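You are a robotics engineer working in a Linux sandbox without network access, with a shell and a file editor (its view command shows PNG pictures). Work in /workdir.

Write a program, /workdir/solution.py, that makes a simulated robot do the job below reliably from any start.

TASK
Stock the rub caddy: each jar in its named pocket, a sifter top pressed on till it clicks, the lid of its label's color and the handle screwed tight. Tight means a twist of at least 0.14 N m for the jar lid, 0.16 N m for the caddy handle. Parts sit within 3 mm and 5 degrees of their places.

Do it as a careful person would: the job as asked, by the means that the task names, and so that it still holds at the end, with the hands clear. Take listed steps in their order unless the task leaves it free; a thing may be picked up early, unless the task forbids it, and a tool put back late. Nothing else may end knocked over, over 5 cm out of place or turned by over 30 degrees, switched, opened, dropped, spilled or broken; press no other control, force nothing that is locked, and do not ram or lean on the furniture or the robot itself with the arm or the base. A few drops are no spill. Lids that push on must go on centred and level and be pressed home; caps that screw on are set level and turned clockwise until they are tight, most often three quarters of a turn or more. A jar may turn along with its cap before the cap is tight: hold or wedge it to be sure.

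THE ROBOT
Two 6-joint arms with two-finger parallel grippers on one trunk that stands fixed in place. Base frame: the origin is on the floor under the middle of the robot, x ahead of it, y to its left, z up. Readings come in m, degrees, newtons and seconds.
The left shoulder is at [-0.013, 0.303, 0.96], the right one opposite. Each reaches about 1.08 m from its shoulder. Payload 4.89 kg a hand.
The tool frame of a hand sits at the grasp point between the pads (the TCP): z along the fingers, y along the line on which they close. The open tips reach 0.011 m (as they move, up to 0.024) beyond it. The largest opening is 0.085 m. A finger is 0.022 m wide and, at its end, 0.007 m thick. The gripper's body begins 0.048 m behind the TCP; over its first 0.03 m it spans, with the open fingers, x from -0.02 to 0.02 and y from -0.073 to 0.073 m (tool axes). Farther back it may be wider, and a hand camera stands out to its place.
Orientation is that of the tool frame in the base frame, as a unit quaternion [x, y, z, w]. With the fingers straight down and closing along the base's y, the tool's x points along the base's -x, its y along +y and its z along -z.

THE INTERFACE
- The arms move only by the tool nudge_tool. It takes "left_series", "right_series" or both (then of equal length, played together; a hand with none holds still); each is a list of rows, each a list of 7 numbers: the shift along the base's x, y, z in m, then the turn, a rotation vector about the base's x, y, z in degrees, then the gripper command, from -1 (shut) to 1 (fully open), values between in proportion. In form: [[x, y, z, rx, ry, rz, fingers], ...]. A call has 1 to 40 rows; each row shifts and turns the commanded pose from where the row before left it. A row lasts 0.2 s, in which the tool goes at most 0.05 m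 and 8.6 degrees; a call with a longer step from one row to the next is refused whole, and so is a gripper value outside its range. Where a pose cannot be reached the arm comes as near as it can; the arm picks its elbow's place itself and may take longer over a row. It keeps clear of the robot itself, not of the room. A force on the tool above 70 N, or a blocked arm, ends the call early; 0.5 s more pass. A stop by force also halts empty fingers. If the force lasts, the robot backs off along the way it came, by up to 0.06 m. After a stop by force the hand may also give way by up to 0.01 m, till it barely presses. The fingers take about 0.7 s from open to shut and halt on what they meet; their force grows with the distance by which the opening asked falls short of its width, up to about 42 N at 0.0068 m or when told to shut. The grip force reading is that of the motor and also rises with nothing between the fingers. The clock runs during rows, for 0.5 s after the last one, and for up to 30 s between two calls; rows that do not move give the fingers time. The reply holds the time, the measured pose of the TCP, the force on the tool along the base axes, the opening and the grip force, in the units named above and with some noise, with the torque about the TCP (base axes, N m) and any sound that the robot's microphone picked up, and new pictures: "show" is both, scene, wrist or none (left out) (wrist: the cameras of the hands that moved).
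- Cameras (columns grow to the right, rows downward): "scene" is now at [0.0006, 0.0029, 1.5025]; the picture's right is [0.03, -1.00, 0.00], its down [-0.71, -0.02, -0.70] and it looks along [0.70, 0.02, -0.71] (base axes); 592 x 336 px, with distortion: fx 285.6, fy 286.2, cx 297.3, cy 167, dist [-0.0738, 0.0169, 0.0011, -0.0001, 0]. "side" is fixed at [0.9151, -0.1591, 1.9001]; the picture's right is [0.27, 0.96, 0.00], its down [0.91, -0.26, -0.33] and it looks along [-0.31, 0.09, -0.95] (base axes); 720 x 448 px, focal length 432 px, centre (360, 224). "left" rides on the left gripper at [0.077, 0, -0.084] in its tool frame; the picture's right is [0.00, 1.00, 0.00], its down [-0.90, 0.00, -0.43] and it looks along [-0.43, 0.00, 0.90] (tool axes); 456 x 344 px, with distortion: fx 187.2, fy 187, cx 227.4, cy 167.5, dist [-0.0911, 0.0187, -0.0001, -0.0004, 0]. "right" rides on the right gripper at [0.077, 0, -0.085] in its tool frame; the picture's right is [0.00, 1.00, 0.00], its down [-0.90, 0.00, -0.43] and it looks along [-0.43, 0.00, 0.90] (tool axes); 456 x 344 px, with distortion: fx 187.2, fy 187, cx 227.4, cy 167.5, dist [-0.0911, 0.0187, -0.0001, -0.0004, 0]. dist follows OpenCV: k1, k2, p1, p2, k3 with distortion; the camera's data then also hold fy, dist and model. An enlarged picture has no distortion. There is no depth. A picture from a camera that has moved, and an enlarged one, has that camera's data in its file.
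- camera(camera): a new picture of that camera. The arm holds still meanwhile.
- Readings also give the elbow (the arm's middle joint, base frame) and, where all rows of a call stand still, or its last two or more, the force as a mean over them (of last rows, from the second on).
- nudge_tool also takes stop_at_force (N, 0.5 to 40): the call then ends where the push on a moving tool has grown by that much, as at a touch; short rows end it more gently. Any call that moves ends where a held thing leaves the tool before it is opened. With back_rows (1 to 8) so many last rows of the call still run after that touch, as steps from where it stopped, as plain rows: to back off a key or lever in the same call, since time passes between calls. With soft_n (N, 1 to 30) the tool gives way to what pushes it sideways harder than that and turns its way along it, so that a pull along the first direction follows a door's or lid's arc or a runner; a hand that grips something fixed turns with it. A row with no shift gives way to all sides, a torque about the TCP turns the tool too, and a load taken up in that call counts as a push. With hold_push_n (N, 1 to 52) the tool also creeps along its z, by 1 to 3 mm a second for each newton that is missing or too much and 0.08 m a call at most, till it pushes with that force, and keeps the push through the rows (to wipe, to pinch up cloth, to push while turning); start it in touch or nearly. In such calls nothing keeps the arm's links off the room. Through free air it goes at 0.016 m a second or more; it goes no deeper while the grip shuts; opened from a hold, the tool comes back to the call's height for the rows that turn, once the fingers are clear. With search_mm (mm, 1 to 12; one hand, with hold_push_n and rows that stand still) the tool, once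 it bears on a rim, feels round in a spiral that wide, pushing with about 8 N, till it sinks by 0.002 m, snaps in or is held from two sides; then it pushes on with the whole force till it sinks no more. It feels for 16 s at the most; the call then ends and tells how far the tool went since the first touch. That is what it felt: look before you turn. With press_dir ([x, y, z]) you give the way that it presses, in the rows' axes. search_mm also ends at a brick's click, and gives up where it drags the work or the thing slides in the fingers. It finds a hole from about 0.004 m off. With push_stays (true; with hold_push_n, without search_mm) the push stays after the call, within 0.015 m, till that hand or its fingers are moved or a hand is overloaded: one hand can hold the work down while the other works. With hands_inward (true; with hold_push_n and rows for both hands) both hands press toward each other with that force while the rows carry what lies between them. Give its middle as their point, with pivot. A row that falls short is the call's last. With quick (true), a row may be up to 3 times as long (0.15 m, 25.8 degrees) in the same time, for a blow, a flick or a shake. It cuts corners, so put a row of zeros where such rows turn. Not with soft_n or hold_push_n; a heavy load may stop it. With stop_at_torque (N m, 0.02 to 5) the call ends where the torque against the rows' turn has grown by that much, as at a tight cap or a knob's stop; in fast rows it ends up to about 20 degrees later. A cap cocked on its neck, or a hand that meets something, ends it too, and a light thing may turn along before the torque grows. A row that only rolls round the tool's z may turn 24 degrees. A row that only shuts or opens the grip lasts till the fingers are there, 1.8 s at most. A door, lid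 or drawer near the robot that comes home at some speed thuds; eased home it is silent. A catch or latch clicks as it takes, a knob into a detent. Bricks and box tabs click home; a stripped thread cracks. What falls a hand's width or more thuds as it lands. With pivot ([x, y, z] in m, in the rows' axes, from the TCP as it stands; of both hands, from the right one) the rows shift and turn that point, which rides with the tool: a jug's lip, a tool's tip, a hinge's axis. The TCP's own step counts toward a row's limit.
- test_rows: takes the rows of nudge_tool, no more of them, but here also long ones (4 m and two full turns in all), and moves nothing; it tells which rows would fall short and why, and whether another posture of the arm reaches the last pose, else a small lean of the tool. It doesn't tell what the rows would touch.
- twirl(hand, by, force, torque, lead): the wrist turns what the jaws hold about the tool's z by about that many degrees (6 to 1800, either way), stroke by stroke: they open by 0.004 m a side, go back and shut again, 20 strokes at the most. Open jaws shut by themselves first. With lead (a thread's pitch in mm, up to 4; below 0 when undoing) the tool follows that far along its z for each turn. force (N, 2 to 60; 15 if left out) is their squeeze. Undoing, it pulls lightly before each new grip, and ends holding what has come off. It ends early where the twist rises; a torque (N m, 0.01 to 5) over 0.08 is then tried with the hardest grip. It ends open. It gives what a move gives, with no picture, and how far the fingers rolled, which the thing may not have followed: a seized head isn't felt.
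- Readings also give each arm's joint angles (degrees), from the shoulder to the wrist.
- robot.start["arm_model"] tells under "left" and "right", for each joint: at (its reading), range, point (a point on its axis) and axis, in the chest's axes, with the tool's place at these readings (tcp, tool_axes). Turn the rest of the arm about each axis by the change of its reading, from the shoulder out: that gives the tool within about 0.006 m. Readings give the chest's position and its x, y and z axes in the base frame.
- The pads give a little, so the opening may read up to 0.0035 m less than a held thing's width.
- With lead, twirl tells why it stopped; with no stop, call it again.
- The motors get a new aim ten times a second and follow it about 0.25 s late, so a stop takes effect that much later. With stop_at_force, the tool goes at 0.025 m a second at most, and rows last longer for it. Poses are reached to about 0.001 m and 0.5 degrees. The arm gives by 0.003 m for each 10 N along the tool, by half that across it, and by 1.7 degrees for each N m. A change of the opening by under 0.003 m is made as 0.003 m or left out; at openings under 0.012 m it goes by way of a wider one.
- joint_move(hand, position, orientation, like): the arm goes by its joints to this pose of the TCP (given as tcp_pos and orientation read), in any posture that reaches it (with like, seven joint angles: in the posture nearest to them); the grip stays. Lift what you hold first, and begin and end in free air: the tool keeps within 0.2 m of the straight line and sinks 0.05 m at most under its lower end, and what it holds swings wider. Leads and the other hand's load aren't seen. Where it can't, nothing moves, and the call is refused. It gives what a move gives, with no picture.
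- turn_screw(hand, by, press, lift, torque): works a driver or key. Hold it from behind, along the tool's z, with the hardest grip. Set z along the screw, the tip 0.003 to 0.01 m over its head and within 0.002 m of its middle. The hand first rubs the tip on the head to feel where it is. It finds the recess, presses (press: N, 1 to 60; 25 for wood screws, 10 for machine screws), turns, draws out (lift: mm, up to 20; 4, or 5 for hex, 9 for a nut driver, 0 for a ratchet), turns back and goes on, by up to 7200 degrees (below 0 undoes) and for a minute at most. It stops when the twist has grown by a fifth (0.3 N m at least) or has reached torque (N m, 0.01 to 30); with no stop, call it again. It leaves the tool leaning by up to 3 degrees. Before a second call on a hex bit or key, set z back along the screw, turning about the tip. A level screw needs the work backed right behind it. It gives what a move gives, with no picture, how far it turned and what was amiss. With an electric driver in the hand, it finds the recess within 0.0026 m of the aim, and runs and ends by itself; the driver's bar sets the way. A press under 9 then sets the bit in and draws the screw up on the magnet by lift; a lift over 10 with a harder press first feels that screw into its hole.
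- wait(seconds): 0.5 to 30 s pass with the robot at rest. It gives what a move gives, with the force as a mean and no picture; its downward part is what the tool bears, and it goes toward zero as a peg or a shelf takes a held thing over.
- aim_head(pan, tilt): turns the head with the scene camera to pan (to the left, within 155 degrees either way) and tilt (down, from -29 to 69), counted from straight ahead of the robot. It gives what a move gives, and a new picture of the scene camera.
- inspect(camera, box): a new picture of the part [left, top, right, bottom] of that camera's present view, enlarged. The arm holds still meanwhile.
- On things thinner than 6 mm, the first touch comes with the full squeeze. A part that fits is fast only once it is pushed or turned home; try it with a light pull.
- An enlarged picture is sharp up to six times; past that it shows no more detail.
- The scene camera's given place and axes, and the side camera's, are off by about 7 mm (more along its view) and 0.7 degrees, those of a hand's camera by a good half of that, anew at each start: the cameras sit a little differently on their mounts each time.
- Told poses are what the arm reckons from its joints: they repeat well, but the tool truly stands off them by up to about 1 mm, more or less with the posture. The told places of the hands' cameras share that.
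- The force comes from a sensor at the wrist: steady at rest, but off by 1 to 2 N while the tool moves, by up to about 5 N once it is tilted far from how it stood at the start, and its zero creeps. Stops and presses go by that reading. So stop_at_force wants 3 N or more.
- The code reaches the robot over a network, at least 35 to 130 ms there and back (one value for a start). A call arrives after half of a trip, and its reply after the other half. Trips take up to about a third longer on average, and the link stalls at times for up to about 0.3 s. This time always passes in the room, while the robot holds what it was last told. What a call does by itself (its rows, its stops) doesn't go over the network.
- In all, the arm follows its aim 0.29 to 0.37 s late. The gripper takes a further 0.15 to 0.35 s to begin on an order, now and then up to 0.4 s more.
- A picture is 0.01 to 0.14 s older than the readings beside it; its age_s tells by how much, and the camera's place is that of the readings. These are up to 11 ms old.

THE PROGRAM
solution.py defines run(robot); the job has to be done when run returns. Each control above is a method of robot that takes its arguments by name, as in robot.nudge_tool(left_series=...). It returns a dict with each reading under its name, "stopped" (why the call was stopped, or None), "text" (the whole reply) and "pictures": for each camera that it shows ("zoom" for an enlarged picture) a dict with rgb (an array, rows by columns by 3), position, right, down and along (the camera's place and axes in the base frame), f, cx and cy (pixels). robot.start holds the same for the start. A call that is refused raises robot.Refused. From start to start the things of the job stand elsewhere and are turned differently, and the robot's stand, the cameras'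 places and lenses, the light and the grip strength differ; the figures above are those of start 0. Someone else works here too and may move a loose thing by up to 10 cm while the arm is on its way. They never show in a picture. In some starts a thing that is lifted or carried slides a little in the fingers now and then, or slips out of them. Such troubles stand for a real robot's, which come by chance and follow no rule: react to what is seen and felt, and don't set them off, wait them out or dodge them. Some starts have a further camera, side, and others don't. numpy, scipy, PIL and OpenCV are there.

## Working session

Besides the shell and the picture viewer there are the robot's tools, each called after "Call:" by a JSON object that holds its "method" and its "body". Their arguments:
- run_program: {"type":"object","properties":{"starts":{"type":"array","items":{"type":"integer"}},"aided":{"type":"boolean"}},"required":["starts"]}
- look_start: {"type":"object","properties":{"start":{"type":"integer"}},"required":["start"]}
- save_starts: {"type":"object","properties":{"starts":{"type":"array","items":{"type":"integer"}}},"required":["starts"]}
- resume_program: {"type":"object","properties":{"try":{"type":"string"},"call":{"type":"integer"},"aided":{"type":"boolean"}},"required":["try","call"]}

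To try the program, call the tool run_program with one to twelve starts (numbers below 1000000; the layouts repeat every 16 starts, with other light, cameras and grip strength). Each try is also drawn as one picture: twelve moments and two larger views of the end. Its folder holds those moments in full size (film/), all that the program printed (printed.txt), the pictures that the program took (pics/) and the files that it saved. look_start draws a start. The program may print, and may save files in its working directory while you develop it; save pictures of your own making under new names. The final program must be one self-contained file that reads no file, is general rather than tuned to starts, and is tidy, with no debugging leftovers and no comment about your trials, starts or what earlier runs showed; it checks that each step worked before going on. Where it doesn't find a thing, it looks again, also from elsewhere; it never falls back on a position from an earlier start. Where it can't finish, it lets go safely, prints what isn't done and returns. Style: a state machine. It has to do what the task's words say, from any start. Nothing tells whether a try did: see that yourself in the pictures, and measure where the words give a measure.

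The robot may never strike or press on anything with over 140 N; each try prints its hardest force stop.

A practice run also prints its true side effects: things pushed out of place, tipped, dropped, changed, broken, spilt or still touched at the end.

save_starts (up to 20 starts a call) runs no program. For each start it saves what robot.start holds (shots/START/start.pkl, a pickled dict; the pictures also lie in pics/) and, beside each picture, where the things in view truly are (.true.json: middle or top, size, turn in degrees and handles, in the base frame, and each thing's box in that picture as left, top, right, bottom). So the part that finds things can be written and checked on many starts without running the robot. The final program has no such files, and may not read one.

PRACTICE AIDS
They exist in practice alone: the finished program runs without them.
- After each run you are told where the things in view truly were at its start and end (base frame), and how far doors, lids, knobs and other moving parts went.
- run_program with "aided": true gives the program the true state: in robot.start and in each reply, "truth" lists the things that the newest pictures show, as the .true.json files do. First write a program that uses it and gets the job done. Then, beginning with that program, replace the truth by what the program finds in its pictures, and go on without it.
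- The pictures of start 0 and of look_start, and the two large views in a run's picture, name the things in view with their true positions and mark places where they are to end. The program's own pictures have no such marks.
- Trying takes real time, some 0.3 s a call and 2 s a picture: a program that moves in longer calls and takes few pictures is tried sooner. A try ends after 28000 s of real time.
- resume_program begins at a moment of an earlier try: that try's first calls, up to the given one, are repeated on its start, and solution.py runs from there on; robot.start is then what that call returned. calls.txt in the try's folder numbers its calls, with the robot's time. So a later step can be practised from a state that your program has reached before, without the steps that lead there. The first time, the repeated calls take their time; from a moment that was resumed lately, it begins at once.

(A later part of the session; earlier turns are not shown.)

```bash
cd /workdir/runs/024_start326; awk '$2>104 && $2<128' trace.txt | cut -c1-175; echo; awk '$2>280 && $2<306' trace.txt | cut -c1-190
```

```text
  92  105.7 r carry<bring            p [ 968.2 -113.2 1139.8] yaw  -11.5 tilt  45.0 F [ 0.7  1.  -1. ] T [-0.1   0.15 -0.07] w 44.0 g 26  
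  94  107.5 r aim                    p [ 969.1 -112.9 1035.8] yaw  -11.5 tilt  45.0 F [ 1.1  1.3 -0.2] T [-0.11  0.28 -0.12] w 44.0 g 25  
  98  109.3 r insert                 p [ 969.3 -113.2 1026.8] yaw  -11.4 tilt  43.0 F [ 0.4  1.2 -0.6] T [-0.13  0.16 -0.08] w 44.0 g 26  
  99  110.2 r insert                 p [ 970.4 -113.9 1026.3] yaw  -11.5 tilt  43.1 F [ 0.5  1.7 -0.1] T [-0.16  0.22 -0.11] w 44.0 g 26  
 100  111.1 r insert                 p [ 969.7 -113.7 1026.6] yaw  -11.0 tilt  43.1 F [ 0.7  1.6 -0.4] T [-0.18  0.2  -0.12] w 44.0 g 26  
 101  113.3 r insert                 p [ 970.4 -113.4 1016.1] yaw  -11.0 tilt  43.1 F [2.6 1.6 0. ] T [-0.2   0.16 -0.11] w 44.0 g 26 stopped in row 8 (right hand): the force 
 102  114.6 r insert                 p [ 970.  -112.8 1029.1] yaw  -11.1 tilt  42.4 F [ 0.6  0.9 -1.4] T [-0.11  0.12 -0.06] w 44.0 g 26  
 103  115.8 r aim                    p [ 969.  -113.6 1033.9] yaw  -11.6 tilt  42.6 F [ 1.1  1.3 -1.5] T [-0.16  0.17 -0.12] w 44.0 g 25  
 107  117.5 r insert                 p [ 968.8 -113.3 1026.1] yaw  -11.6 tilt  43.2 F [ 0.9  1.  -1.3] T [-0.11  0.16 -0.06] w 44.0 g 26  
 108  119.7 r insert                 p [ 969.3 -113.4 1016.8] yaw  -11.5 tilt  43.4 F [ 1.9  0.8 -0.4] T [-0.12  0.   -0.03] w 44.0 g 26 stopped in row 8 (right hand): the for
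 109  121.0 r insert                 p [ 969.2 -113.2 1028.8] yaw  -11.4 tilt  43.0 F [ 0.6  1.  -1.5] T [-0.12  0.1  -0.06] w 44.0 g 26  
 110  122.1 r aim                    p [ 968.4 -113.  1033.6] yaw  -11.4 tilt  43.0 F [ 1.5  0.9 -0.6] T [-0.1   0.29 -0.08] w 44.0 g 25  
 114  123.9 r insert                 p [ 969.2 -111.9 1025.7] yaw  -11.5 tilt  42.4 F [ 0.8  1.9 -0.1] T [-0.19  0.24 -0.14] w 44.0 g 26  
 115  124.8 r insert                 p [ 969.4 -112.  1026.6] yaw  -11.5 tilt  43.0 F [ 1.   1.9 -0.4] T [-0.22  0.25 -0.15] w 44.0 g 26  
 116  125.7 r insert                 p [ 969.4 -112.1 1025.7] yaw  -11.4 tilt  43.0 F [ 1.   1.9 -0.6] T [-0.21  0.22 -0.14] w 44.0 g 26  

 212  280.5 l aim                    p [ 981.2    2.4 1089.6] yaw  -11.2 tilt  45.1 F [ 0.1 -2.3 -0.6] T [ 0.18 -0.02  0.24] w 36.4 g 25  
 215  282.5 l insert                 p [ 967.5    5.2 1052.2] yaw  -11.7 tilt  63.5 F [ 0.  -1.9 -0.1] T [0.08 0.03 0.26] w 36.4 g 26  
 216  285.5 l insert                 p [ 977.     3.1 1043.1] yaw  -11.7 tilt  51.7 F [ 0.3 -1.  -0.8] T [ 0.03 -0.02  0.13] w 36.4 g 26  
 217  286.8 l insert                 p [ 976.6    3.1 1042.9] yaw  -11.6 tilt  51.6 F [-0.5 -1.6 -0.4] T [ 0.09 -0.04  0.21] w 36.4 g 26 stopped in row 2 (left hand): the force on the too 
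 218  288.6 l press                  p [ 976.5    3.3 1041.4] yaw  -11.5 tilt  52.4 F [ 1.4 -2.3  8.6] T [ 0.14 -0.2   0.18] w 36.4 g 25  
 219  289.7 l press                  p [ 976.3    3.4 1041.2] yaw  -11.6 tilt  52.5 F [ 2.5 -2.4 11.2] T [ 0.17 -0.23  0.2 ] w 36.4 g 26  
 220  290.9 l press                  p [ 976.2    3.3 1040.3] yaw  -11.5 tilt  52.6 F [-0.6 -1.8 12.8] T [ 0.18 -0.15  0.22] w 36.4 g 25  
 221  292.0 l press                  p [ 976.1    3.4 1039.4] yaw  -11.5 tilt  52.5 F [ 0.1 -2.  14.2] T [ 0.21 -0.17  0.26] w 36.4 g 26  
 222  293.4 l press                  p [ 976.4    3.4 1040.1] yaw  -11.6 tilt  51.8 F [ 0.3 -1.7  2.1] T [ 0.07 -0.06  0.19] w 36.4 g 26  
 223  294.9 l let_go<press           p [ 976.4    3.1 1039.1] yaw  -11.6 tilt  51.8 F [ 0.1 -2.3 -0.5] T [0.15 0.   0.27] w 43.6 g 0  
 224  296.2 l rise<press_on_top      p [ 976.6    3.3 1068.8] yaw  -11.6 tilt  51.8 F [ 0.5 -1.3 -0.2] T [0.05 0.04 0.14] w 43.6 g 0  
 225  297.7 l press_on_top           p [ 976.5    2.9 1069.2] yaw  -11.6 tilt  51.3 F [ 0.1 -1.3 -0.4] T [0.07 0.   0.15] w 0.0 g 20  
 226  298.6 l press_on_top           p [ 979.     2.7 1051.3] yaw  -11.6 tilt  51.5 F [ 0.2 -1.2  0.5] T [0.07 0.11 0.16] w 0.0 g 20  
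 227  302.2 l press_on_top           p [ 978.6    2.5 1046.4] yaw  -11.5 tilt  54.0 F [ 0.9 -1.5 -0.2] T [0.08 0.08 0.17] w 0.0 g 20 stopped in row 15 (left hand): the force on the to 
 228  303.5 l rise<check             p [ 978.3    2.8 1102.8] yaw  -11.5 tilt  53.9 F [ 0.4 -2.2 -1.3] T [ 0.13 -0.06  0.25] w 0.0 g 20  
```

```bash
cd /workdir/dev; ls; ls src; wc -l src/*; cat mk.sh; cat ed.py
```

```text
_sol.py
base.py
cam.py
e1.py
e2.py
ed.py
k.py
lib.py
logs.py
lst.py
map.py
mk.sh
mont.py
mounts.pkl
rp.py
src
st.py
t1.py
t10.py
t11.py
t12.py
t13.py
t2.py
t3.py
t4.py
t5.py
t6.py
t7.py
t8.py
t9.py
t_conv.py
t_plan.py
t_reach.py
truth.py
a_head.py
b_world.py
c_eyes.py
c_see.py
c_truth.py
d_job.py
e_dev.py
e_run.py
  266 src/a_head.py
  278 src/b_world.py
  351 src/c_eyes.py
  314 src/c_see.py
   93 src/c_truth.py
  547 src/d_job.py
   74 src/e_dev.py
    4 src/e_run.py
 1927 total
#!/bin/bash
# mk.sh tail [until]
cd /workdir/dev/src; cat a_head.py b_world.py c_see.py c_eyes.py d_job.py e_$1.py > /workdir/solution.py; cd /workdir
[ -n "$2" ] && sed -i "s/^UNTIL=1e9/UNTIL=$2/" solution.py
python -c "import solution" && wc -l solution.py; python -m pyflakes solution.py 2>/dev/null
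def sub(path,pairs):
    s=open('/workdir/dev/src/'+path).read()
    for a,b in pairs:
        assert s.count(a)==1,(path,s.count(a),a[:70])
        s=s.replace(a,b)
    open('/workdir/dev/src/'+path,'w').write(s)
def between(path,a,b,new):
    s=open('/workdir/dev/src/'+path).read(); assert s.count(a)==1,(a,s.count(a)); i=s.index(a); j=s.index(b,i) if b else len(s); open('/workdir/dev/src/'+path,'w').write(s[:i]+new+s[j:])
```

```bash
cd /workdir/dev; cat src/a_head.py src/b_world.py
```

```text
"""Stock the rub caddy: jars into their named pockets, then sifters, lids and the handle.

Everything is found with the cameras. The head finds the caddy, the hand cameras survey the counter,
and each part, grip and seat is measured from close by just before it is used. The job runs as a
state machine (class Job); a step that does not check out is undone and tried again.

Lengths are in metres and angles in degrees, in the robot's base frame.
"""
import copy
import itertools
import math
from dataclasses import dataclass, field, replace

import cv2
import numpy as np
from scipy.optimize import least_squares, linear_sum_assignment
from scipy.spatial.transform import Rotation

UP = np.array([0.0, 0.0, 1.0])
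COUNTER = 0.910                      # height of the work top

# The parts. Heights count from a part's own bottom.
CADDY_SIZE = np.array([0.360, 0.090, 0.036])
POCKET_ALONG = (-0.1345, -0.0575, 0.0575, 0.1345)
POCKET_ACROSS = 0.007                # pockets and stud lie this far off the middle, away from the labels
POCKET_FLOOR = 0.012
JAR_WIDTH, JAR_SHOULDER, JAR_HEIGHT = 0.044, 0.081, 0.097
SIFTER_RADIUS, SIFTER_HEIGHT = 0.018, 0.009
LID_RADIUS, LID_HEIGHT = 0.022, 0.020
HANDLE_LENGTH, HANDLE_RADIUS = 0.133, 0.015
STUD_RADIUS, STUD_HEIGHT = 0.004, 0.014
NAME_HALF_LENGTH, NAME_ACROSS = 0.0325, (-0.041, -0.021)       # the name tags on top of the caddy
LABEL_OUT, LABEL_HALF_WIDTH, LABEL_SPAN = 0.0225, 0.0181, (0.0336, 0.0698)      # on each face of a jar
HOLE_RING, HOLE_RADIUS = 0.00885, 0.0024                       # the sifter's holes
HOLE_TURNS = np.arange(-25.0, 35.0, 10.0)                      # turns to try them in; they repeat every 60 degrees
# Profiles of the turned parts, as (radius, height); the handle's in three convex pieces.
SIFTER_PROFILE = ((0.01828, 0.0), (0.01828, 0.0081), (0.01735, 0.009))
LID_PROFILE = ((0.02225, 0.0002), (0.02225, 0.0183), (0.0205, 0.0199))
HANDLE_PIECES = (((0.015, 0.0), (0.015, 0.0152), (0.00815, 0.0277)),
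                 ((0.00815, 0.0277), (0.007, 0.1045)),
                 ((0.007, 0.1045), (0.015, 0.1125), (0.015, 0.1264), (0.0095, 0.1322)))
NAMES = ("BEEF", "PORK", "CHICKEN", "LAMB")
COLOURS = ("red", "blue", "yellow", "green")


# ---------------------------------------------------------------------------------------------- geometry

def wrap(angle, period=360.0):
    return (angle + period / 2) % period - period / 2


def heading(yaw):
    return np.array([math.cos(math.radians(yaw)), math.sin(math.radians(yaw)), 0.0])


def bearing(vector):
    return math.degrees(math.atan2(vector[1], vector[0]))


def flat_distance(a, b):
    return math.hypot(a[0] - b[0], a[1] - b[1])


def turn(yaw, pitch=0.0):
    """Rotation by pitch (x rises for a positive one) and then by yaw about the vertical."""
    cy, sy = math.cos(math.radians(yaw)), math.sin(math.radians(yaw))
    cp, sp = math.cos(math.radians(pitch)), math.sin(math.radians(pitch))
    return np.array([[cy * cp, -sy, -cy * sp], [sy * cp, cy, -sy * sp], [sp, 0.0, cp]])


@dataclass(frozen=True)
class Pose:
    """A pose of a hand whose fingers close along a level line and lean towards yaw by tilt."""
    at: np.ndarray
    yaw: float
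    tilt: float

    @property
    def axes(self):
        return turn(self.yaw, self.tilt) * [-1.0, 1.0, -1.0]

    @staticmethod
    def placing(offset, point, yaw, tilt):
        """The pose that brings offset (tool frame) to point."""
        return Pose(point - Pose(point, yaw, tilt).axes @ offset, yaw, tilt)

    def point(self, offset):
        return self.at + np.asarray(offset) @ self.axes.T

    def offset(self, point):
        return (np.asarray(point) - self.at) @ self.axes

    def shifted(self, shift):
        return replace(self, at=self.at + shift)

    def towards(self, other, share, offset=np.zeros(3)):
        """A pose on the way to other, on which offset travels in a straight line."""
        start = self.point(offset)
        return Pose.placing(offset, start + share * (other.point(offset) - start),
                            self.yaw + share * (other.yaw - self.yaw), self.tilt + share * (other.tilt - self.tilt))


# ---------------------------------------------------------------------------------------------- the arms

UPPER_ARM, FOREARM, WRIST_SIDEWAYS, WRIST_LINK, HAND_LENGTH = 0.425, 0.392, 0.134, 0.100, 0.2418
FULL_OPENING = 0.085
SHUT = 0.0


def arm_base(side):
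    return np.array([0.06, 0.42 if side == "left" else -0.42, 0.96])


@dataclass
class Posture:
    slack: float                     # how much farther the arm could stretch
    heading: float
    roll: float                      # the last joint
    links: np.ndarray                # points along the wrist and the forearm


def posture(side, pose):
    """How the arm stands in this pose, or None if it cannot get there."""
    sign = 1.0 if side == "right" else -1.0
    axes, base = pose.axes, arm_base(side)
    wrist = pose.at - HAND_LENGTH * axes[:, 2] - base
    radius = math.hypot(wrist[0], wrist[1])
    if radius < 0.27:
        return None
    yaw = bearing(wrist) - sign * math.degrees(math.asin(WRIST_SIDEWAYS / radius))
    ahead, left = heading(yaw), heading(yaw + 90.0)
    if abs(axes[:, 2] @ left) > 0.88:
        return None
    link = np.cross(axes[:, 2], left)
    link /= np.linalg.norm(link)
    bend = wrist - WRIST_LINK * link
    out, rise = bend @ ahead, bend[2]
    span = math.hypot(out, rise)
    slack = UPPER_ARM + FOREARM - span
    roll = math.degrees(math.atan2(axes[:, 1] @ link, -axes[:, 0] @ link))
    if slack < 0.003 or span < 0.18 or abs(roll) > 172.0:
        return None
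    lift = math.atan2(rise, out) + math.acos((UPPER_ARM ** 2 + span ** 2 - FOREARM ** 2) / (2 * UPPER_ARM * span))
    elbow = UPPER_ARM * (math.cos(lift) * ahead + math.sin(lift) * UP)
    end = out * ahead + rise * UP
    links = [wrist + 0.06 * axes[:, 2], wrist, bend, (bend + end) / 2] + [end + k * (elbow - end) for k in (0, 0.15, 0.3)]
    return Posture(slack, yaw, roll, base + np.array(links))


def within_reach(side, pose):
    """The pose itself, or the nearest one behind it that the arm reaches."""
    inward = (arm_base(side) - pose.at) * [1, 1, 0]
    inward /= np.linalg.norm(inward)
    back = -heading(pose.yaw)
    for way in ([back] if back @ inward > 0.7 else []) + [inward]:
        for distance in np.arange(0.0, 0.4, 0.004):
            nearer = pose.shifted(distance * way)
            if posture(side, nearer):
                return nearer
    return pose


def tip_length(opening):
    """How far the finger tips stand out beyond the TCP."""
    return float(np.interp(opening, [0.02, 0.036, 0.044, 0.06, 0.085], [0.0243, 0.0232, 0.0222, 0.0193, 0.011]))


class Hand:
    """One arm. It keeps track of the commanded pose, since the robot takes only steps from it."""

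    def __init__(self, robot, side):
        self.robot, self.side = robot, side
        self.reply = robot.start
        self.opening = FULL_OPENING
        self.clicks = 0                  # how many have been heard while this hand moved
        self.pose = Pose(np.zeros(3), 0.0, 0.0)
        self.axes = np.eye(3)
        self.sync()

    def read(self, name):
        return np.array(self.reply[f"{self.side}_{name}"], float)

    @property
    def width(self):
        return float(self.read("width"))

    def measured(self):
        """Position and axes of the tool as the arm reports them."""
        return self.read("tcp_pos"), Rotation.from_quat(self.read("orientation")).as_matrix()

    def point(self, offset):
        at, axes = self.measured()
        return at + axes @ offset

    def sync(self):
        at, self.axes = self.measured()
        pose = Pose(at, bearing(self.axes[:, 1]) - 90.0, math.degrees(math.atan2(-self.axes[2, 0], -self.axes[2, 2])))
        self.pose = self.unwound(pose)

    def unwound(self, pose):
        """The same pose with its yaw counted as the last joint counts it."""
        wrist = pose.at - HAND_LENGTH * pose.axes[:, 2] - arm_base(self.side)
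        sideways = math.degrees(math.asin(min(1.0, WRIST_SIDEWAYS / math.hypot(wrist[0], wrist[1]))))
        middle = bearing(wrist) - (sideways if self.side == "right" else -sideways)
        return replace(pose, yaw=middle + wrap(pose.yaw - middle))

    def line(self, start, end, step=0.045, angle=7.0, offset=np.zeros(3)):
        """Poses, one for each row, that lead from start to end."""
        distance = max(np.linalg.norm(end.at - start.at), np.linalg.norm(end.point(offset) - start.point(offset)))
        rows = math.ceil(max(distance / step, math.hypot(end.yaw - start.yaw, end.tilt - start.tilt) / angle, 1e-6))
        return [start.towards(end, k / rows, offset) for k in range(1, rows + 1)]

    def play(self, poses, opening=None, **options):
        """Go through the poses, a row for each. False if something stopped the hand on the way."""
        self.opening = self.opening if opening is None else opening
        fingers = float(np.clip(2 * self.opening / FULL_OPENING - 1, -1, 1))
        for first in range(0, len(poses), 40):
            rows = []
            for pose in poses[first:first + 40]:
                shift = pose.at - self.pose.at
                swing = Rotation.from_matrix(pose.axes @ self.axes.T).as_rotvec(degrees=True)
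                parts = math.ceil(max(np.linalg.norm(shift) / 0.0495, np.linalg.norm(swing) / 8.5, 1e-6))
                rows += [[*map(float, shift / parts), *map(float, swing / parts), fingers]] * parts
                self.pose, self.axes = pose, pose.axes
            for row in range(0, len(rows), 40):
                self.reply = self.robot.nudge_tool(**{f"{self.side}_series": rows[row:row + 40]}, **options)
                sounds = self.reply["text"].partition("heard")[2].partition("\n")[0]
                self.clicks += "snap" in sounds or "click" in sounds
                if self.reply["stopped"]:
                    self.sync()
                    return False
        at, axes = self.measured()
        swing = Rotation.from_matrix(axes @ self.axes.T).as_rotvec()
        if np.linalg.norm(at - self.pose.at) > 0.0015 or np.linalg.norm(swing) > 0.014:
            self.sync()
        else:
            self.pose = self.pose.shifted(0.3 * (at - self.pose.at))
            self.axes = Rotation.from_rotvec(0.3 * swing).as_matrix() @ self.axes
        return True

    def move(self, pose, opening=None, step=0.045, angle=7.0, offset=np.zeros(3), **options):
        pose = replace(pose, yaw=self.pose.yaw + self.unwound(pose).yaw - self.unwound(self.pose).yaw)
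        return self.play(self.line(self.pose, pose, step, angle, offset), opening, **options)

    def reach(self, pose, offset=np.zeros(3), within=0.001):
        """Move to pose, and make up for what the reading says is amiss."""
        for _ in range(3):
            if not self.move(pose, offset=offset) or np.linalg.norm(self.point(offset) - pose.point(offset)) < within:
                break
            self.sync()

    def grip(self, opening):
        self.play([self.pose], opening)
        return self.width

    def travel(self, goal, height, opening=None, **options):
        """Rise to height, cross over and come down on goal."""
        start, goal = self.unwound(self.pose), self.unwound(goal)
        above_start = start.shifted(max(0.0, height - start.at[2]) * UP)
        above_goal = goal.shifted(max(0.0, height - goal.at[2]) * UP)
        poses = []
        for a, b in ((start, above_start), (above_start, above_goal), (above_goal, goal)):
            if np.linalg.norm(b.at - a.at) > 1e-6 or (a.yaw, a.tilt) != (b.yaw, b.tilt):
                poses += poses[-1:] + [within_reach(self.side, pose) for pose in self.line(a, b, step=0.04)]
        return self.play(poses + poses[-1:] or [goal], opening, **options)


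# ---------------------------------------------------------------------------------------------- the things

# Solids as (round, half length, half width, bottom, top), for keeping clear of them.
SOLIDS = {
    "caddy": [(False, CADDY_SIZE[0] / 2, CADDY_SIZE[1] / 2, 0.0, CADDY_SIZE[2])],
    "jar": [(False, JAR_WIDTH / 2, JAR_WIDTH / 2, 0.0, JAR_SHOULDER), (True, 0.018, 0.018, 0.0, JAR_HEIGHT)],
    "sifter": [(True, SIFTER_RADIUS, SIFTER_RADIUS, 0.0, SIFTER_HEIGHT)],
    "lid": [(True, LID_RADIUS, LID_RADIUS, 0.0, LID_HEIGHT)],
    "handle": [(True, 0.015, 0.015, 0.0, 0.024), (True, 0.008, 0.008, 0.0, 0.133), (True, 0.015, 0.015, 0.108, 0.133)],
}
# Where each part's bottom ends, above the counter.
SEAT_HEIGHT = {"jar": POCKET_FLOOR, "sifter": 0.102, "lid": 0.095, "handle": CADDY_SIZE[2]}
# Spots at which a part can be held, as (height over its bottom, width).
KNOB = (0.1195, 2 * HANDLE_RADIUS)
SPOTS = {"jar": [(0.066, JAR_WIDTH)], "sifter": [(SIFTER_HEIGHT / 2, 2 * SIFTER_RADIUS)], "lid": [(LID_HEIGHT / 2, 2 * LID_RADIUS)],
         "handle": [(0.068, 0.0155), (0.042, 0.016), (0.092, 0.0145), (0.009, 2 * HANDLE_RADIUS), KNOB]}


@dataclass(eq=False)
class Thing:
    """A part: the middle of its bottom, and its turn. With a pitch of 90 it lies with its bottom towards yaw."""
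    kind: str
    at: np.ndarray
    yaw: float = 0.0
    pitch: float = 0.0
    colour: str = ""
    score: float = 0.0               # how well the pictures bear it out
    spin: float = 0.0                # about its own axis

    @property
    def axes(self):
        return turn(self.yaw, self.pitch) @ turn(self.spin)

    @property
    def length(self):
        return max(solid[4] for solid in SOLIDS[self.kind])

    @property
    def radius(self):
        return max(solid[1] for solid in SOLIDS[self.kind])

    @property
    def middle(self):
        return self.point([0.0, 0.0, self.length / 2])

    @property
    def upright(self):
        return abs(self.pitch) < 30.0

    @property
    def lying(self):
        return abs(abs(self.pitch) - 90.0) < 30.0

    def point(self, offset):
        return self.at + np.asarray(offset) @ self.axes.T

    def gap(self, points):
        """The distance of each point from the thing, below 0 inside it."""
        local = (points - self.at) @ self.axes
        gaps = []
        for is_round, half_x, half_y, bottom, top in SOLIDS[self.kind]:
            sides = ([np.hypot(local[..., 0], local[..., 1]) - half_x] if is_round
                     else [abs(local[..., 0]) - half_x, abs(local[..., 1]) - half_y])
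            sides = np.array(sides + [abs(local[..., 2] - (bottom + top) / 2) - (top - bottom) / 2])
            gaps.append(np.linalg.norm(np.maximum(sides, 0), axis=0) + np.minimum(sides.max(axis=0), 0))
        return np.min(gaps, axis=0)

    def spine(self):
        return self.point(np.outer(np.linspace(0, self.length, 7), UP))


def seat_of(caddy, kind, pocket):
    """The part as it is to end."""
    along = 0.0 if kind == "handle" else POCKET_ALONG[pocket]
    return Thing(kind, caddy.point([along, POCKET_ACROSS, SEAT_HEIGHT[kind]]), caddy.yaw)


@dataclass(frozen=True)
class Grip:
    """How a part sits in the fingers: its bottom in the tool frame, and the tool's tilt at which it is upright."""
    offset: np.ndarray
    lean: float
    width: float

    def pose(self, point, yaw, pitch=0.0):
        return Pose.placing(self.offset, point, yaw, self.lean + pitch)


def grasp(thing, yaw, tilt, spot):
    """The pose and grip that take the thing at this spot."""
    pitch = thing.pitch if abs(wrap(yaw - thing.yaw)) < 90 else -thing.pitch
    held_at, width = spot
    if thing.kind == "jar" and thing.upright:
        pose = Pose(thing.point([0.0, 0.0, 0.076]), yaw, tilt)
    else:
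        centre = thing.point([0.0, 0.0, held_at])
        lowest = centre[2] - 0.013 if thing.lying else centre[2] - thing.length / 2 + (0.006 if thing.kind == "lid" else 0.002)
        edge = math.copysign(0.011 if thing.lying else 0.008, tilt) if tilt else 0.0
        height = max(lowest, COUNTER + 0.002) + (0.011 - abs(edge)) * abs(math.sin(math.radians(tilt)))
        pose = Pose.placing(np.array([edge, 0.0, tip_length(width)]), np.array([*centre[:2], height]), yaw, tilt)
    return pose, Grip(pose.offset(thing.at), wrap(tilt - pitch), width)


def hand_outline(opening):
    """Points on the hand's surface in the tool frame, and which of them belong to the pads."""
    tip, half = tip_length(opening), opening / 2
    pads = [(x, side * (half + thick), tip - back) for side in (-1, 1) for x in (-0.011, 0.0, 0.011)
            for back, thick in ((0.0, 0.0), (0.0, 0.007), (0.012, 0.008), (0.025, 0.011), (0.037, 0.015))]
    body = [(x, side * y, z) for side in (-1, 1) for x in (-0.02, 0.0, 0.02)
            for y, z in ((half + 0.030, tip - 0.050), (half + 0.015, tip - 0.046), (0.012, -0.048), (0.0, -0.048))]
    body += [(x, y, z) for x in (-0.012, 0.012) for y in (-0.065, 0.065) for z in (-0.065, -0.09)]
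    body += [(*(0.038 * heading(angle)[:2]), z) for angle in range(0, 360, 30) for z in (-0.075, -0.11, -0.15)]
    body += list(itertools.product((0.045, 0.065, 0.083, 0.101), (-0.018, 0.0, 0.018), (-0.12, -0.086)))
    body += list(itertools.product((-0.053,), (-0.02, 0.02), (-0.125, -0.083)))
    return np.array(pads + body), np.arange(len(pads) + len(body)) < len(pads)


def clearance(side, pose, opening, obstacles, target=None):
    """The least gap between the arm and the counter or the obstacles; -1 if the pose is out of reach."""
    stance = posture(side, pose)
    if stance is None:
        return -1.0
    outline, is_pad = hand_outline(opening)
    points = np.vstack([pose.point(outline), stance.links])
    girth = np.r_[np.zeros(len(outline)), np.full(len(stance.links), 0.055)]
    is_body = np.r_[~is_pad, np.ones(len(stance.links), bool)]
    least = (points[:, 2] - girth - COUNTER)[is_body].min()
    if points[:, 2].min() < COUNTER + 0.001:
        return -1.0
    for thing in obstacles:
        if flat_distance(thing.at, pose.at) < 0.45:
            least = min(least, (thing.gap(points) - girth).min())
    if target is not None:
        least = min(least, (target.gap(points) - girth)[is_body].min())
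    return float(least)


# ---------------------------------------------------------------------------------------------- planning

SIDES = ("left", "right")
TILTS = (20.0, 0.0, 30.0, 37.0, 45.0)
TAKING_ROOM, LEAVING_ROOM = 0.011, 0.007     # how much wider than the part the fingers stand


@dataclass
class Plan:
    """One carry: how the part is taken, and how the hand stands where it is put."""
    side: str
    spot: tuple
    pick: Pose
    grip: Grip
    goal: Thing
    yaw: float
    cost: float
    seats: bool = True


def tightness(gap):
    """A cost that grows as a gap shrinks."""
    return math.inf if gap < 0.0015 else max(0.0, 0.012 - gap) * 100


def off_heading(side, pose):
    return abs(wrap(pose.yaw - bearing(pose.at - arm_base(side))))


def best_pick(side, thing, tilt, spot, obstacles, lean=None):
    """The cheapest (cost, pose, grip) that takes the thing with this tilt, and with this lean if one is asked."""
    if thing.lying:
        yaws = thing.yaw + np.array([0.0, 180.0])
    else:
        yaws = thing.yaw + np.arange(0.0, 360.0, 90.0 if thing.kind == "jar" else 12.0)
    best = (math.inf, None, None)
    for yaw in yaws:
        pose, grip = grasp(thing, yaw, tilt, spot)
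        if lean is not None and abs(wrap(grip.lean - lean)) > 15:
            continue
        cost = off_heading(side, pose) / 150
        if cost < best[0] and posture(side, pose.shifted(0.015 * UP)):
            cost += 0.5 * (posture(side, pose.shifted(0.04 * UP)) is None)
            cost += tightness(clearance(side, pose, grip.width + TAKING_ROOM, obstacles, thing))
            if cost < best[0]:
                best = (cost, pose, grip)
    return best


def stroke_range(side, grip, goal, yaw, obstacles):
    """The yaws round this one through which the hand can turn a seated cap or handle."""
    def free(angle):
        return (clearance(side, grip.pose(goal.at, angle), grip.width + LEAVING_ROOM, obstacles) > 0.002
                and posture(side, grip.pose(goal.at + 0.008 * UP, angle)).slack > 0.005
                if posture(side, grip.pose(goal.at + 0.008 * UP, angle)) else False)
    low = high = yaw
    while yaw - low < 100 and free(low - 5):
        low -= 5
    while high - yaw < 100 and free(high + 5):
        high += 5
    return low, high


def best_put(side, grip, goal, obstacles, seats):
    """The cheapest (cost, yaw) with which the hand brings the held part to goal."""
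    if not seats:
        yaws = np.arange(0.0, 360.0, 30.0) if goal.upright else [goal.yaw]
    elif goal.kind == "jar":
        yaws = goal.yaw + np.arange(0.0, 360.0, 90.0)
    else:
        yaws = goal.yaw + np.array([side + swing for side in (90.0, 270.0) for swing in (0, -12, 12, -24, 24, -36, 36)])
    best = (math.inf, None)
    for yaw in yaws:
        pose = grip.pose(goal.at, yaw, goal.pitch)
        above = posture(side, pose.shifted((0.032 if goal.kind != "sifter" else 0.02) * UP))
        cost = off_heading(side, pose) / 150 + (abs(wrap(yaw - goal.yaw - 90, 180)) / 100 if seats else 0.0)
        if above is None or cost >= best[0]:
            continue
        cost += max(0.0, 0.02 - above.slack) * 30 + tightness(clearance(side, pose, grip.width + LEAVING_ROOM, obstacles))
        if cost < best[0]:
            best = (cost, yaw)
    if seats and best[1] is not None and goal.kind in ("lid", "handle"):
        low, high = stroke_range(side, grip, goal, best[1], obstacles)
        best = (best[0] + (40 / (high - low) if high - low >= 45 else math.inf), best[1])
    return best


def plan_seating(thing, goal, obstacles):
    """The cheapest single carry that seats the thing, or None."""
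    best = None
    lying = thing.lying
    if not lying and not thing.upright or thing.kind == "handle" and thing.point(KNOB[0] * UP)[2] < COUNTER + 0.011:
        return None
    spot = SPOTS[thing.kind][-1]
    for side, lean in itertools.product(SIDES, (45.0, 37.0) if lying else TILTS):
        tilt = lean - 90 if lying else lean
        cost, pick, grip = best_pick(side, thing, tilt, spot, obstacles, lean)
        cost += abs(lean - (45 if lying else 20)) / 60
        if cost < (best.cost if best else math.inf):
            more, yaw = best_put(side, grip, goal, obstacles, True)
            if cost + more < (best.cost if best else math.inf):
                best = Plan(side, spot, pick, grip, goal, yaw, cost + more)
    return best


def reachable(thing, obstacles):
    return any(best_pick(side, thing, tilt, spot, obstacles)[0] < 1.2 for spot in SPOTS[thing.kind] for tilt in TILTS for side in SIDES)


def plan_shifting(thing, places, obstacles, usable):
    """A carry to the best free place of the counter at which usable(thing there) holds, or None."""
    tilts = np.arange(-44.0, 45.0, 4.0) if thing.upright or thing.kind == "handle" else (-45.0,)
    picks = []
    for side, tilt, (rank, spot) in itertools.product(SIDES, tilts, enumerate(SPOTS[thing.kind])):
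        cost, pick, grip = best_pick(side, thing, tilt, spot, obstacles)
        if pick and thing.point(spot[0] * UP)[2] > COUNTER + min(0.005, thing.length / 4):
            picks.append((cost + abs(tilt - 10) / 80 + 0.15 * rank, len(picks), side, spot, pick, grip))
    picks = [pick for side in SIDES for pick in sorted(pick for pick in picks if pick[2] == side)[:2]]
    for place, (cost, _, side, spot, pick, grip) in itertools.product(places, sorted(picks)):
        for goal in resting(thing, place, side, pick.tilt - grip.lean, thing.lying):
            if min(other.gap(goal.spine()).min() for other in obstacles) < thing.radius + 0.02:
                continue
            more, yaw = best_put(side, grip, goal, obstacles, False)
            if more < 1.2 and usable(replace(goal, yaw=yaw)):
                return Plan(side, spot, pick, grip, replace(goal, yaw=yaw), yaw, cost + more, seats=False)
    return None


def resting(thing, place, side, pitch, lying):
    """Ways to leave the thing at place: the handle lying, any other part a quarter turn nearer to upright."""
    ahead = bearing(place - arm_base(side))
    if thing.kind == "handle":
        pitch, yaws = math.copysign(90.0, wrap(pitch)), ahead + np.array([0.0, 45, -45, 90, -90, 135, -135])
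    elif thing.upright or lying:
        return [replace(thing, at=place, pitch=0.0)]
    else:
        pitch, yaws = -90.0, [ahead]
    return [replace(thing, at=place + thing.radius * UP - turn(yaw, pitch)[:, 2] * thing.length / 2, yaw=yaw, pitch=pitch)
            for yaw in yaws]
```

```bash
cd /workdir/dev; cat src/c_see.py
```

```text
# ---------------------------------------------------------------------------------------------- seeing

# Colours as soft bounds (none, full, full, none) on hue, saturation and value.
ANY = (-2.0, -1.0, 400.0, 401.0)
PALETTE = {
    "red": ((-25, -12, 12, 19), (0.42, 0.56, 2, 3), (0.12, 0.20, 2, 3)),
    "yellow": ((32, 39, 58, 68), (0.58, 0.70, 2, 3), (0.18, 0.28, 2, 3)),
    "green": ((75, 92, 150, 170), (0.24, 0.36, 2, 3), (0.12, 0.20, 2, 3)),
    "blue": ((195, 207, 235, 250), (0.28, 0.42, 2, 3), (0.14, 0.22, 2, 3)),
    "wood": ((19, 26, 42, 50), (0.28, 0.38, 0.68, 0.80), (0.20, 0.32, 2, 3)),
    "brown": ((8, 14, 28, 33), (0.28, 0.42, 0.78, 0.90), (0.04, 0.09, 0.70, 0.88)),
    "white": (ANY, (-2, -1, 0.24, 0.36), (0.32, 0.44, 2, 3)),
    "grey": (ANY, (-2, -1, 0.26, 0.42), ANY),
    "dark": (ANY, ANY, (-2, -1, 0.28, 0.42)),
}


def likeness(rgb, colour):
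    """How much each pixel has that colour, from 0 to 1."""
    hue, saturation, value = cv2.split(cv2.cvtColor(rgb, cv2.COLOR_RGB2HSV))
    channels = (np.where(hue > 300, hue - 360, hue), saturation, value)
    return np.prod([np.interp(channel, bounds, (0, 1, 1, 0)) for channel, bounds in zip(channels, PALETTE[colour])],
                   axis=0).astype(np.float32)


class View:
    """A picture without distortion, and the camera that took it. mount corrects the camera's told place."""

    def __init__(self, picture, mount=np.zeros(6)):
        rgb = np.asarray(picture["rgb"], np.float32)[..., :3] / 255
        self.told = np.array(picture["position"], float), np.column_stack([picture[key] for key in ("right", "down", "along")])
        self.f, self.centre = picture["f"], np.array([picture["cx"], picture["cy"]]) - 0.5
        self.blind = np.zeros(rgb.shape[:2], np.uint8)
        if picture.get("dist") is not None:
            told = np.array([[self.f, 0, self.centre[0]], [0, picture.get("fy", self.f), self.centre[1]], [0, 0, 1]])
            size = np.round(1.5 * np.array(rgb.shape[1::-1])).astype(int)
            self.f, self.centre = 1.33 * self.f, 1.5 * self.centre
            plain = np.array([[self.f, 0, self.centre[0]], [0, self.f, self.centre[1]], [0, 0, 1]])
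            columns, rows = cv2.initUndistortRectifyMap(told, np.array(picture["dist"], float), None, plain, tuple(size), cv2.CV_32FC1)
            self.blind = cv2.remap(self.blind, columns, rows, cv2.INTER_NEAREST, borderValue=1)
            rgb = np.clip(cv2.remap(rgb, columns, rows, cv2.INTER_CUBIC), 0, 1)
        self.rgb = cv2.GaussianBlur(rgb, (0, 0), 0.6)
        self.blind[[0, -1], :] = self.blind[:, [0, -1]] = 1
        self.maps = {}
        self.remount(mount)

    def remount(self, mount):
        self.mount = mount
        self.position = self.told[0] + self.told[1] @ mount[:3]
        self.axes = self.told[1] @ cv2.Rodrigues(np.array(mount[3:]))[0]

    def map(self, colour):
        if colour not in self.maps:
            self.maps[colour] = likeness(self.rgb, colour)
        return self.maps[colour]

    def depth(self, points):
        return (points - self.position) @ self.axes[:, 2]

    def project(self, points):
        local = (points - self.position) @ self.axes
        return self.centre + self.f * local[..., :2] / np.maximum(local[..., 2:], 0.01)

    def drop(self, pixels, height):
        """The points at that height which these pixels show."""
        flat = (np.asarray(pixels, float) - self.centre) / self.f
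        rays = flat @ self.axes[:, :2].T + self.axes[:, 2]
        return self.position + rays * ((height - self.position[2]) / np.minimum(rays[..., 2:], -0.05))

    def sample(self, image, pixels, beyond=0):
        grid = np.clip(pixels, -9999, 9999).astype(np.float32).reshape(-1, 1, 2) if pixels.ndim < 3 else pixels.astype(np.float32)
        values = cv2.remap(image, grid, None, cv2.INTER_LINEAR, borderValue=beyond)
        return values.reshape(pixels.shape[:-1] + image.shape[2:])

    def paint(self, hulls, mask=None, grow=0.0):
        """A mask of the convex hulls of these sets of points."""
        mask = np.zeros_like(self.blind) if mask is None else mask
        for points in hulls:
            if self.depth(points).max() > 0.02:
                corners = cv2.convexHull(np.round(16 * self.project(points)).astype(np.int32))
                cv2.fillConvexPoly(mask, corners, 1, shift=4)
                if grow:
                    margin = round(2 * grow * self.f / max(0.05, self.depth(points).mean()))
                    cv2.polylines(mask, [corners], True, 1, max(1, margin), shift=4)
        return mask

    def without(self, things):
        """The same view, blind where these things are."""
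        view = copy.copy(self)
        view.blind = self.paint([hull for thing in things for hull in hulls_of(thing)], self.blind.copy(), 0.002)
        return view

    def towards(self, thing, others):
        """The same view, blind to those of the others that stand between the camera and the thing."""
        spine = thing.spine()[:, None]
        sight = spine + np.linspace(0.1, 1.0, 19)[:, None] * (self.position - spine)
        return self.without([other for other in others if other.gap(thing.middle) > 0.003 and other.gap(sight).min() < thing.radius])


@dataclass
class Patch:
    """A convex piece of a thing that shows in one colour. A flat one is seen only from the side that it faces."""
    colour: str
    points: np.ndarray
    facing: tuple = None


def ring(radius, height, x=0.0, y=0.0, count=32):
    angles = np.arange(count) * 2 * np.pi / count
    return np.column_stack([x + radius * np.cos(angles), y + radius * np.sin(angles), np.full(count, height)])


def block(xs, ys, zs):
    return np.array(list(itertools.product(xs, ys, zs)), float)


def turned_piece(colour, profile):
    return Patch(colour, np.vstack([ring(radius, height) for radius, height in profile]))


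def caddy_patches():
    (half_length, half_width, _), top = CADDY_SIZE / 2, CADDY_SIZE[2]
    patches = [Patch("wood", block((-half_length, half_length), (-half_width, half_width), (0.0, top))),
               Patch("grey", np.vstack([ring(STUD_RADIUS, height, 0.0, POCKET_ACROSS, 16) for height in (top, top + STUD_HEIGHT)]))]
    for along in POCKET_ALONG:
        span = (along - NAME_HALF_LENGTH, along + NAME_HALF_LENGTH)
        patches.append(Patch("white", block(span, NAME_ACROSS, (top,)), (0, 0, 1)))
    return patches


def jar_patches(colour):
    label = block((LABEL_OUT,), (-LABEL_HALF_WIDTH, LABEL_HALF_WIDTH), LABEL_SPAN)
    return [Patch(colour, label @ turn(yaw).T, tuple(heading(yaw))) for yaw in (0, 90, 180, 270)]


def sifter_patches():
    holes = [np.zeros(3)] + [HOLE_RING * heading(angle) for angle in range(0, 360, 60)]
    return ([turned_piece("white", SIFTER_PROFILE)]
            + [Patch("dark", ring(HOLE_RADIUS, SIFTER_HEIGHT, x, y, 12), (0, 0, 1)) for x, y, _ in holes])


def patches_of(thing):
    if thing.kind == "handle":
        return [turned_piece("brown", piece) for piece in HANDLE_PIECES]
    if thing.kind == "lid":
        return [turned_piece(thing.colour, LID_PROFILE)]
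    return jar_patches(thing.colour) if thing.kind == "jar" else sifter_patches() if thing.kind == "sifter" else caddy_patches()


def shown(view, thing):
    """The patches of the thing that are turned to the camera and large enough to be made out."""
    def shows(patch):
        points = thing.point(patch.points)
        sight = view.position - points.mean(axis=0)
        return (view.depth(points).min() > 0.02 and np.ptp(view.project(points), axis=0).max() > 8
                and (patch.facing is None or thing.axes @ patch.facing @ sight > 0.22 * np.linalg.norm(sight)))
    return [patch for patch in patches_of(thing) if shows(patch)]


class Outline:
    """Points on the edges of a thing's patches, where one view shows them."""

    def __init__(self, view, thing):
        self.view = view
        patches = shown(view, thing)
        projected = [view.project(thing.point(patch.points)).astype(np.float32) for patch in patches]
        orders = [cv2.convexHull(pixels, returnPoints=False)[:, 0] for pixels in projected]
        points, normals, colours = [np.zeros((0, 3))], [np.zeros((0, 2))], []
        for patch, pixels, order in zip(patches, projected, orders):
            order = np.r_[order, order[0]]
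            sides = np.diff(pixels[order], axis=0)
            way = np.r_[0, np.cumsum(np.linalg.norm(sides, axis=1))]
            count = int(np.clip(way[-1] / 4, 8, 160 if thing.kind == "caddy" else 80))
            stops = (np.arange(count) + 0.5) * way[-1] / count
            on_edge = np.column_stack([np.interp(stops, way, patch.points[order, axis]) for axis in range(3)])
            outward = sides[np.searchsorted(way, stops) - 1] @ [[0, -1], [1, 0]]
            keep = np.ones(count, bool)
            for other, other_pixels, other_order in zip(patches, projected, orders):
                if other is not patch and other.colour == patch.colour and other.facing is None:
                    keep &= [cv2.pointPolygonTest(other_pixels[other_order], tuple(pixel), True) < -1.5
                             for pixel in view.project(thing.point(on_edge))]
            points.append(on_edge[keep])
            normals.append((outward / np.linalg.norm(outward, axis=1, keepdims=True))[keep])
            colours += [patch.colour] * int(keep.sum())
        self.points, self.normals, self.colours = np.vstack(points), np.vstack(normals), np.array(colours)
        self.pixels = view.project(thing.point(self.points))
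        self.scale = view.f / max(0.03, float(view.depth(thing.middle)))       # pixels to the metre
        self.band = float(np.clip(0.0012 * self.scale, 1.5, 4.0))

    def likeness(self, pixels):
        """How much the pixels (a row for each edge point) have the colour of their edge's patch."""
        values = np.zeros(pixels.shape[:-1], np.float32)
        for colour in set(self.colours):
            values[self.colours == colour] = self.view.sample(self.view.map(colour), pixels[self.colours == colour])
        return values

    def best_shift(self, reach):
        """The shift in the picture that suits the outline best, and how well it does."""
        step = max(1.0, self.band * 0.7, reach * self.scale / 14)
        count = math.ceil(reach * self.scale / step)
        shifts = step * block(range(-count, count + 1), range(-count, count + 1), (0,))[:, :2]
        at, out = self.pixels[:, None] + shifts, 1.2 * max(self.band, step) * self.normals[:, None]
        merit = ((self.likeness(at - out) - self.likeness(at + out)) * (self.view.sample(self.view.blind, at, 1) == 0)).sum(axis=0)
        merit *= 1 - 0.1 * (np.linalg.norm(shifts, axis=1) / (count * step + 1)) ** 2
        return shifts[np.argmax(merit)], float(merit.max())

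    def find_edges(self, reach):
        """Look across the outline for the true edges: sets where they are and how much each counts."""
        view, side = self.view, round(2 * self.band)
        count = round(2 * max(1.5, reach * self.scale))
        offsets = 0.5 * np.arange(-count - 2 * side, count + 2 * side + 1)
        across = self.pixels[:, None] + offsets[:, None] * self.normals[:, None]
        like = cv2.blur(self.likeness(across), (2 * (side // 2) + 1, 1))
        slope = np.linalg.norm(np.gradient(view.sample(view.rgb, across), axis=1), axis=2)
        middle = np.arange(2 * side, len(offsets) - 2 * side)
        contrast = (0.25 + 0.75 * like[:, middle - side - 1]) * (1.0 - 0.7 * like[:, middle + side + 1])
        merit = np.sqrt(slope[:, middle]) * contrast * (1 - 0.3 * (offsets[middle] / offsets[middle[-1]]) ** 2)
        best = merit.argmax(axis=1)[:, None]
        peak = middle[best] + np.arange(-3, 4)
        steep = np.take_along_axis(slope, peak, axis=1)
        share = np.maximum(steep - 0.5 * steep.max(axis=1, keepdims=True), 1e-9)
        self.edges = self.pixels + ((share * offsets[peak]).sum(axis=1) / share.sum(axis=1))[:, None] * self.normals
        self.seen = view.sample(view.blind, across[:, [middle[0] - side, len(offsets) // 2, middle[-1] + side]], 1).max(axis=1) == 0
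        self.weights = self.seen * np.take_along_axis(contrast, best, axis=1)[:, 0] * np.clip(steep.max(axis=1) / 0.02, 0, 1)

    def misses(self, thing):
        """How far the thing's edges lie off those that were found, in pixels."""
        return ((self.view.project(thing.point(self.points)) - self.edges) * self.normals).sum(axis=1)


def fit(views, guess, leeway, reach=0.008, turns=(0.0,), pivot=None, mount_leeway=None):
    """Move the guess till its edges lie on those of the views.

    leeway is how far it may well be off: sideways, up, in yaw and in pitch. With mount_leeway (place, angle) the
    camera's mount is fitted too. The result's score is the share of its visible edges that are borne out.
    """
    pivot = np.array([0.0, 0.0, guess.length / 2]) if pivot is None else pivot
    spread = np.r_[leeway[0], leeway, np.repeat(mount_leeway, 3) if mount_leeway else []]
    free = np.flatnonzero(spread)
    mount = views[0].mount

    def state(values):
        change = np.zeros(len(spread))
        change[free] = values * spread[free]
        spin = change[3] * (guess.kind == "sifter" and guess.upright)
        thing = replace(guess, yaw=guess.yaw + change[3] - spin, pitch=guess.pitch + change[4], spin=guess.spin + spin)
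        thing.at = guess.point(pivot) + change[:3] - thing.axes @ pivot
        for view in views if mount_leeway else ():
            view.remount(mount + change[5:])
        return thing

    def solve(values, outlines, tolerance):
        def misses(trial):
            thing = state(trial)
            return np.concatenate([outline.misses(thing) / max(0.6, tolerance * outline.scale) for outline in outlines])
        now = misses(values)
        slopes = np.column_stack([(misses(values + 0.01 * unit) - now) / 0.01 for unit in np.eye(len(values))])
        # Neighbouring edge points err alike, so a view counts for no more than a few dozen of them.
        weights = np.concatenate([outline.weights * min(1.0, 40 / (outline.weights.sum() + 1)) for outline in outlines])
        step = np.zeros(len(values))
        for _ in range(8):
            weighed = slopes.T * weights / (1 + (now + slopes @ step) ** 2)
            step = np.linalg.solve(weighed @ slopes + np.eye(len(values)), -weighed @ now - values)
        return values + step

    def outlines_at(values):
        outlines = [Outline(view, state(values)) for view in views]
        return [outline for outline in outlines if len(outline.points)]

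    best = (-1.0, None, [])
    for yaw in turns:
        values = np.where(free == 3, yaw / max(spread[3], 1e-9), 0.0)
        outlines, merit = outlines_at(values), 0.0
        for outline in outlines:
            shift, gain = outline.best_shift(reach)
            outline.edges, outline.weights = outline.pixels + shift, np.full(len(outline.points), max(gain, 0.0) / len(outline.points))
            merit += gain
        best = max(best, (merit, values, outlines), key=lambda entry: entry[0])
    _, values, outlines = best
    if not outlines:
        return replace(guess, score=0.0)
    values = solve(values, outlines, 0.002)
    for span in np.geomspace(min(0.007, 0.06 * guess.radius + 0.003), 0.001, 5):
        outlines = outlines_at(values)
        if not outlines:
            return replace(guess, score=0.0)
        for outline in outlines:
            outline.find_edges(span)
        values = solve(values, outlines, span / 3)
    thing = state(values)
    borne_out = sum(((abs(outline.misses(thing)) < max(1.0, 0.0006 * outline.scale)) & (outline.weights > 0.28)).sum() for outline in outlines)
    thing.score = float(borne_out / max(30, sum(outline.seen.sum() for outline in outlines)))
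    return thing


def hand_hulls(opening):
    """The fingers, their links and the palm as sets of points in the tool frame."""
    tip, half = tip_length(opening), opening / 2
    hulls = [block((-0.036, 0.036), (-0.05, 0.05), (-0.075, -0.058))]
    for side in (-1, 1):
        hulls.append(block((-0.011, 0.011), (side * half, side * (half + 0.008)), (tip - 0.038, tip)))
        hulls.append(np.vstack([block((-0.014, 0.014), (side * half, side * (half + 0.022)), (tip - 0.036,)),
                                block((-0.008, 0.008), (side * (half + 0.012),), (tip - 0.018,)),
                                block((-0.020, 0.020), (side * 0.006, side * 0.074), (-0.062,))]))
    return hulls


def hulls_of(thing):
    """Convex sets of points that cover the thing."""
    return [thing.point(np.vstack([ring(half_x, bottom, count=16), ring(half_x, top, count=16)]) if is_round
                        else block((-half_x, half_x), (-half_y, half_y), (bottom, top)))
            for is_round, half_x, half_y, bottom, top in SOLIDS[thing.kind]]
```

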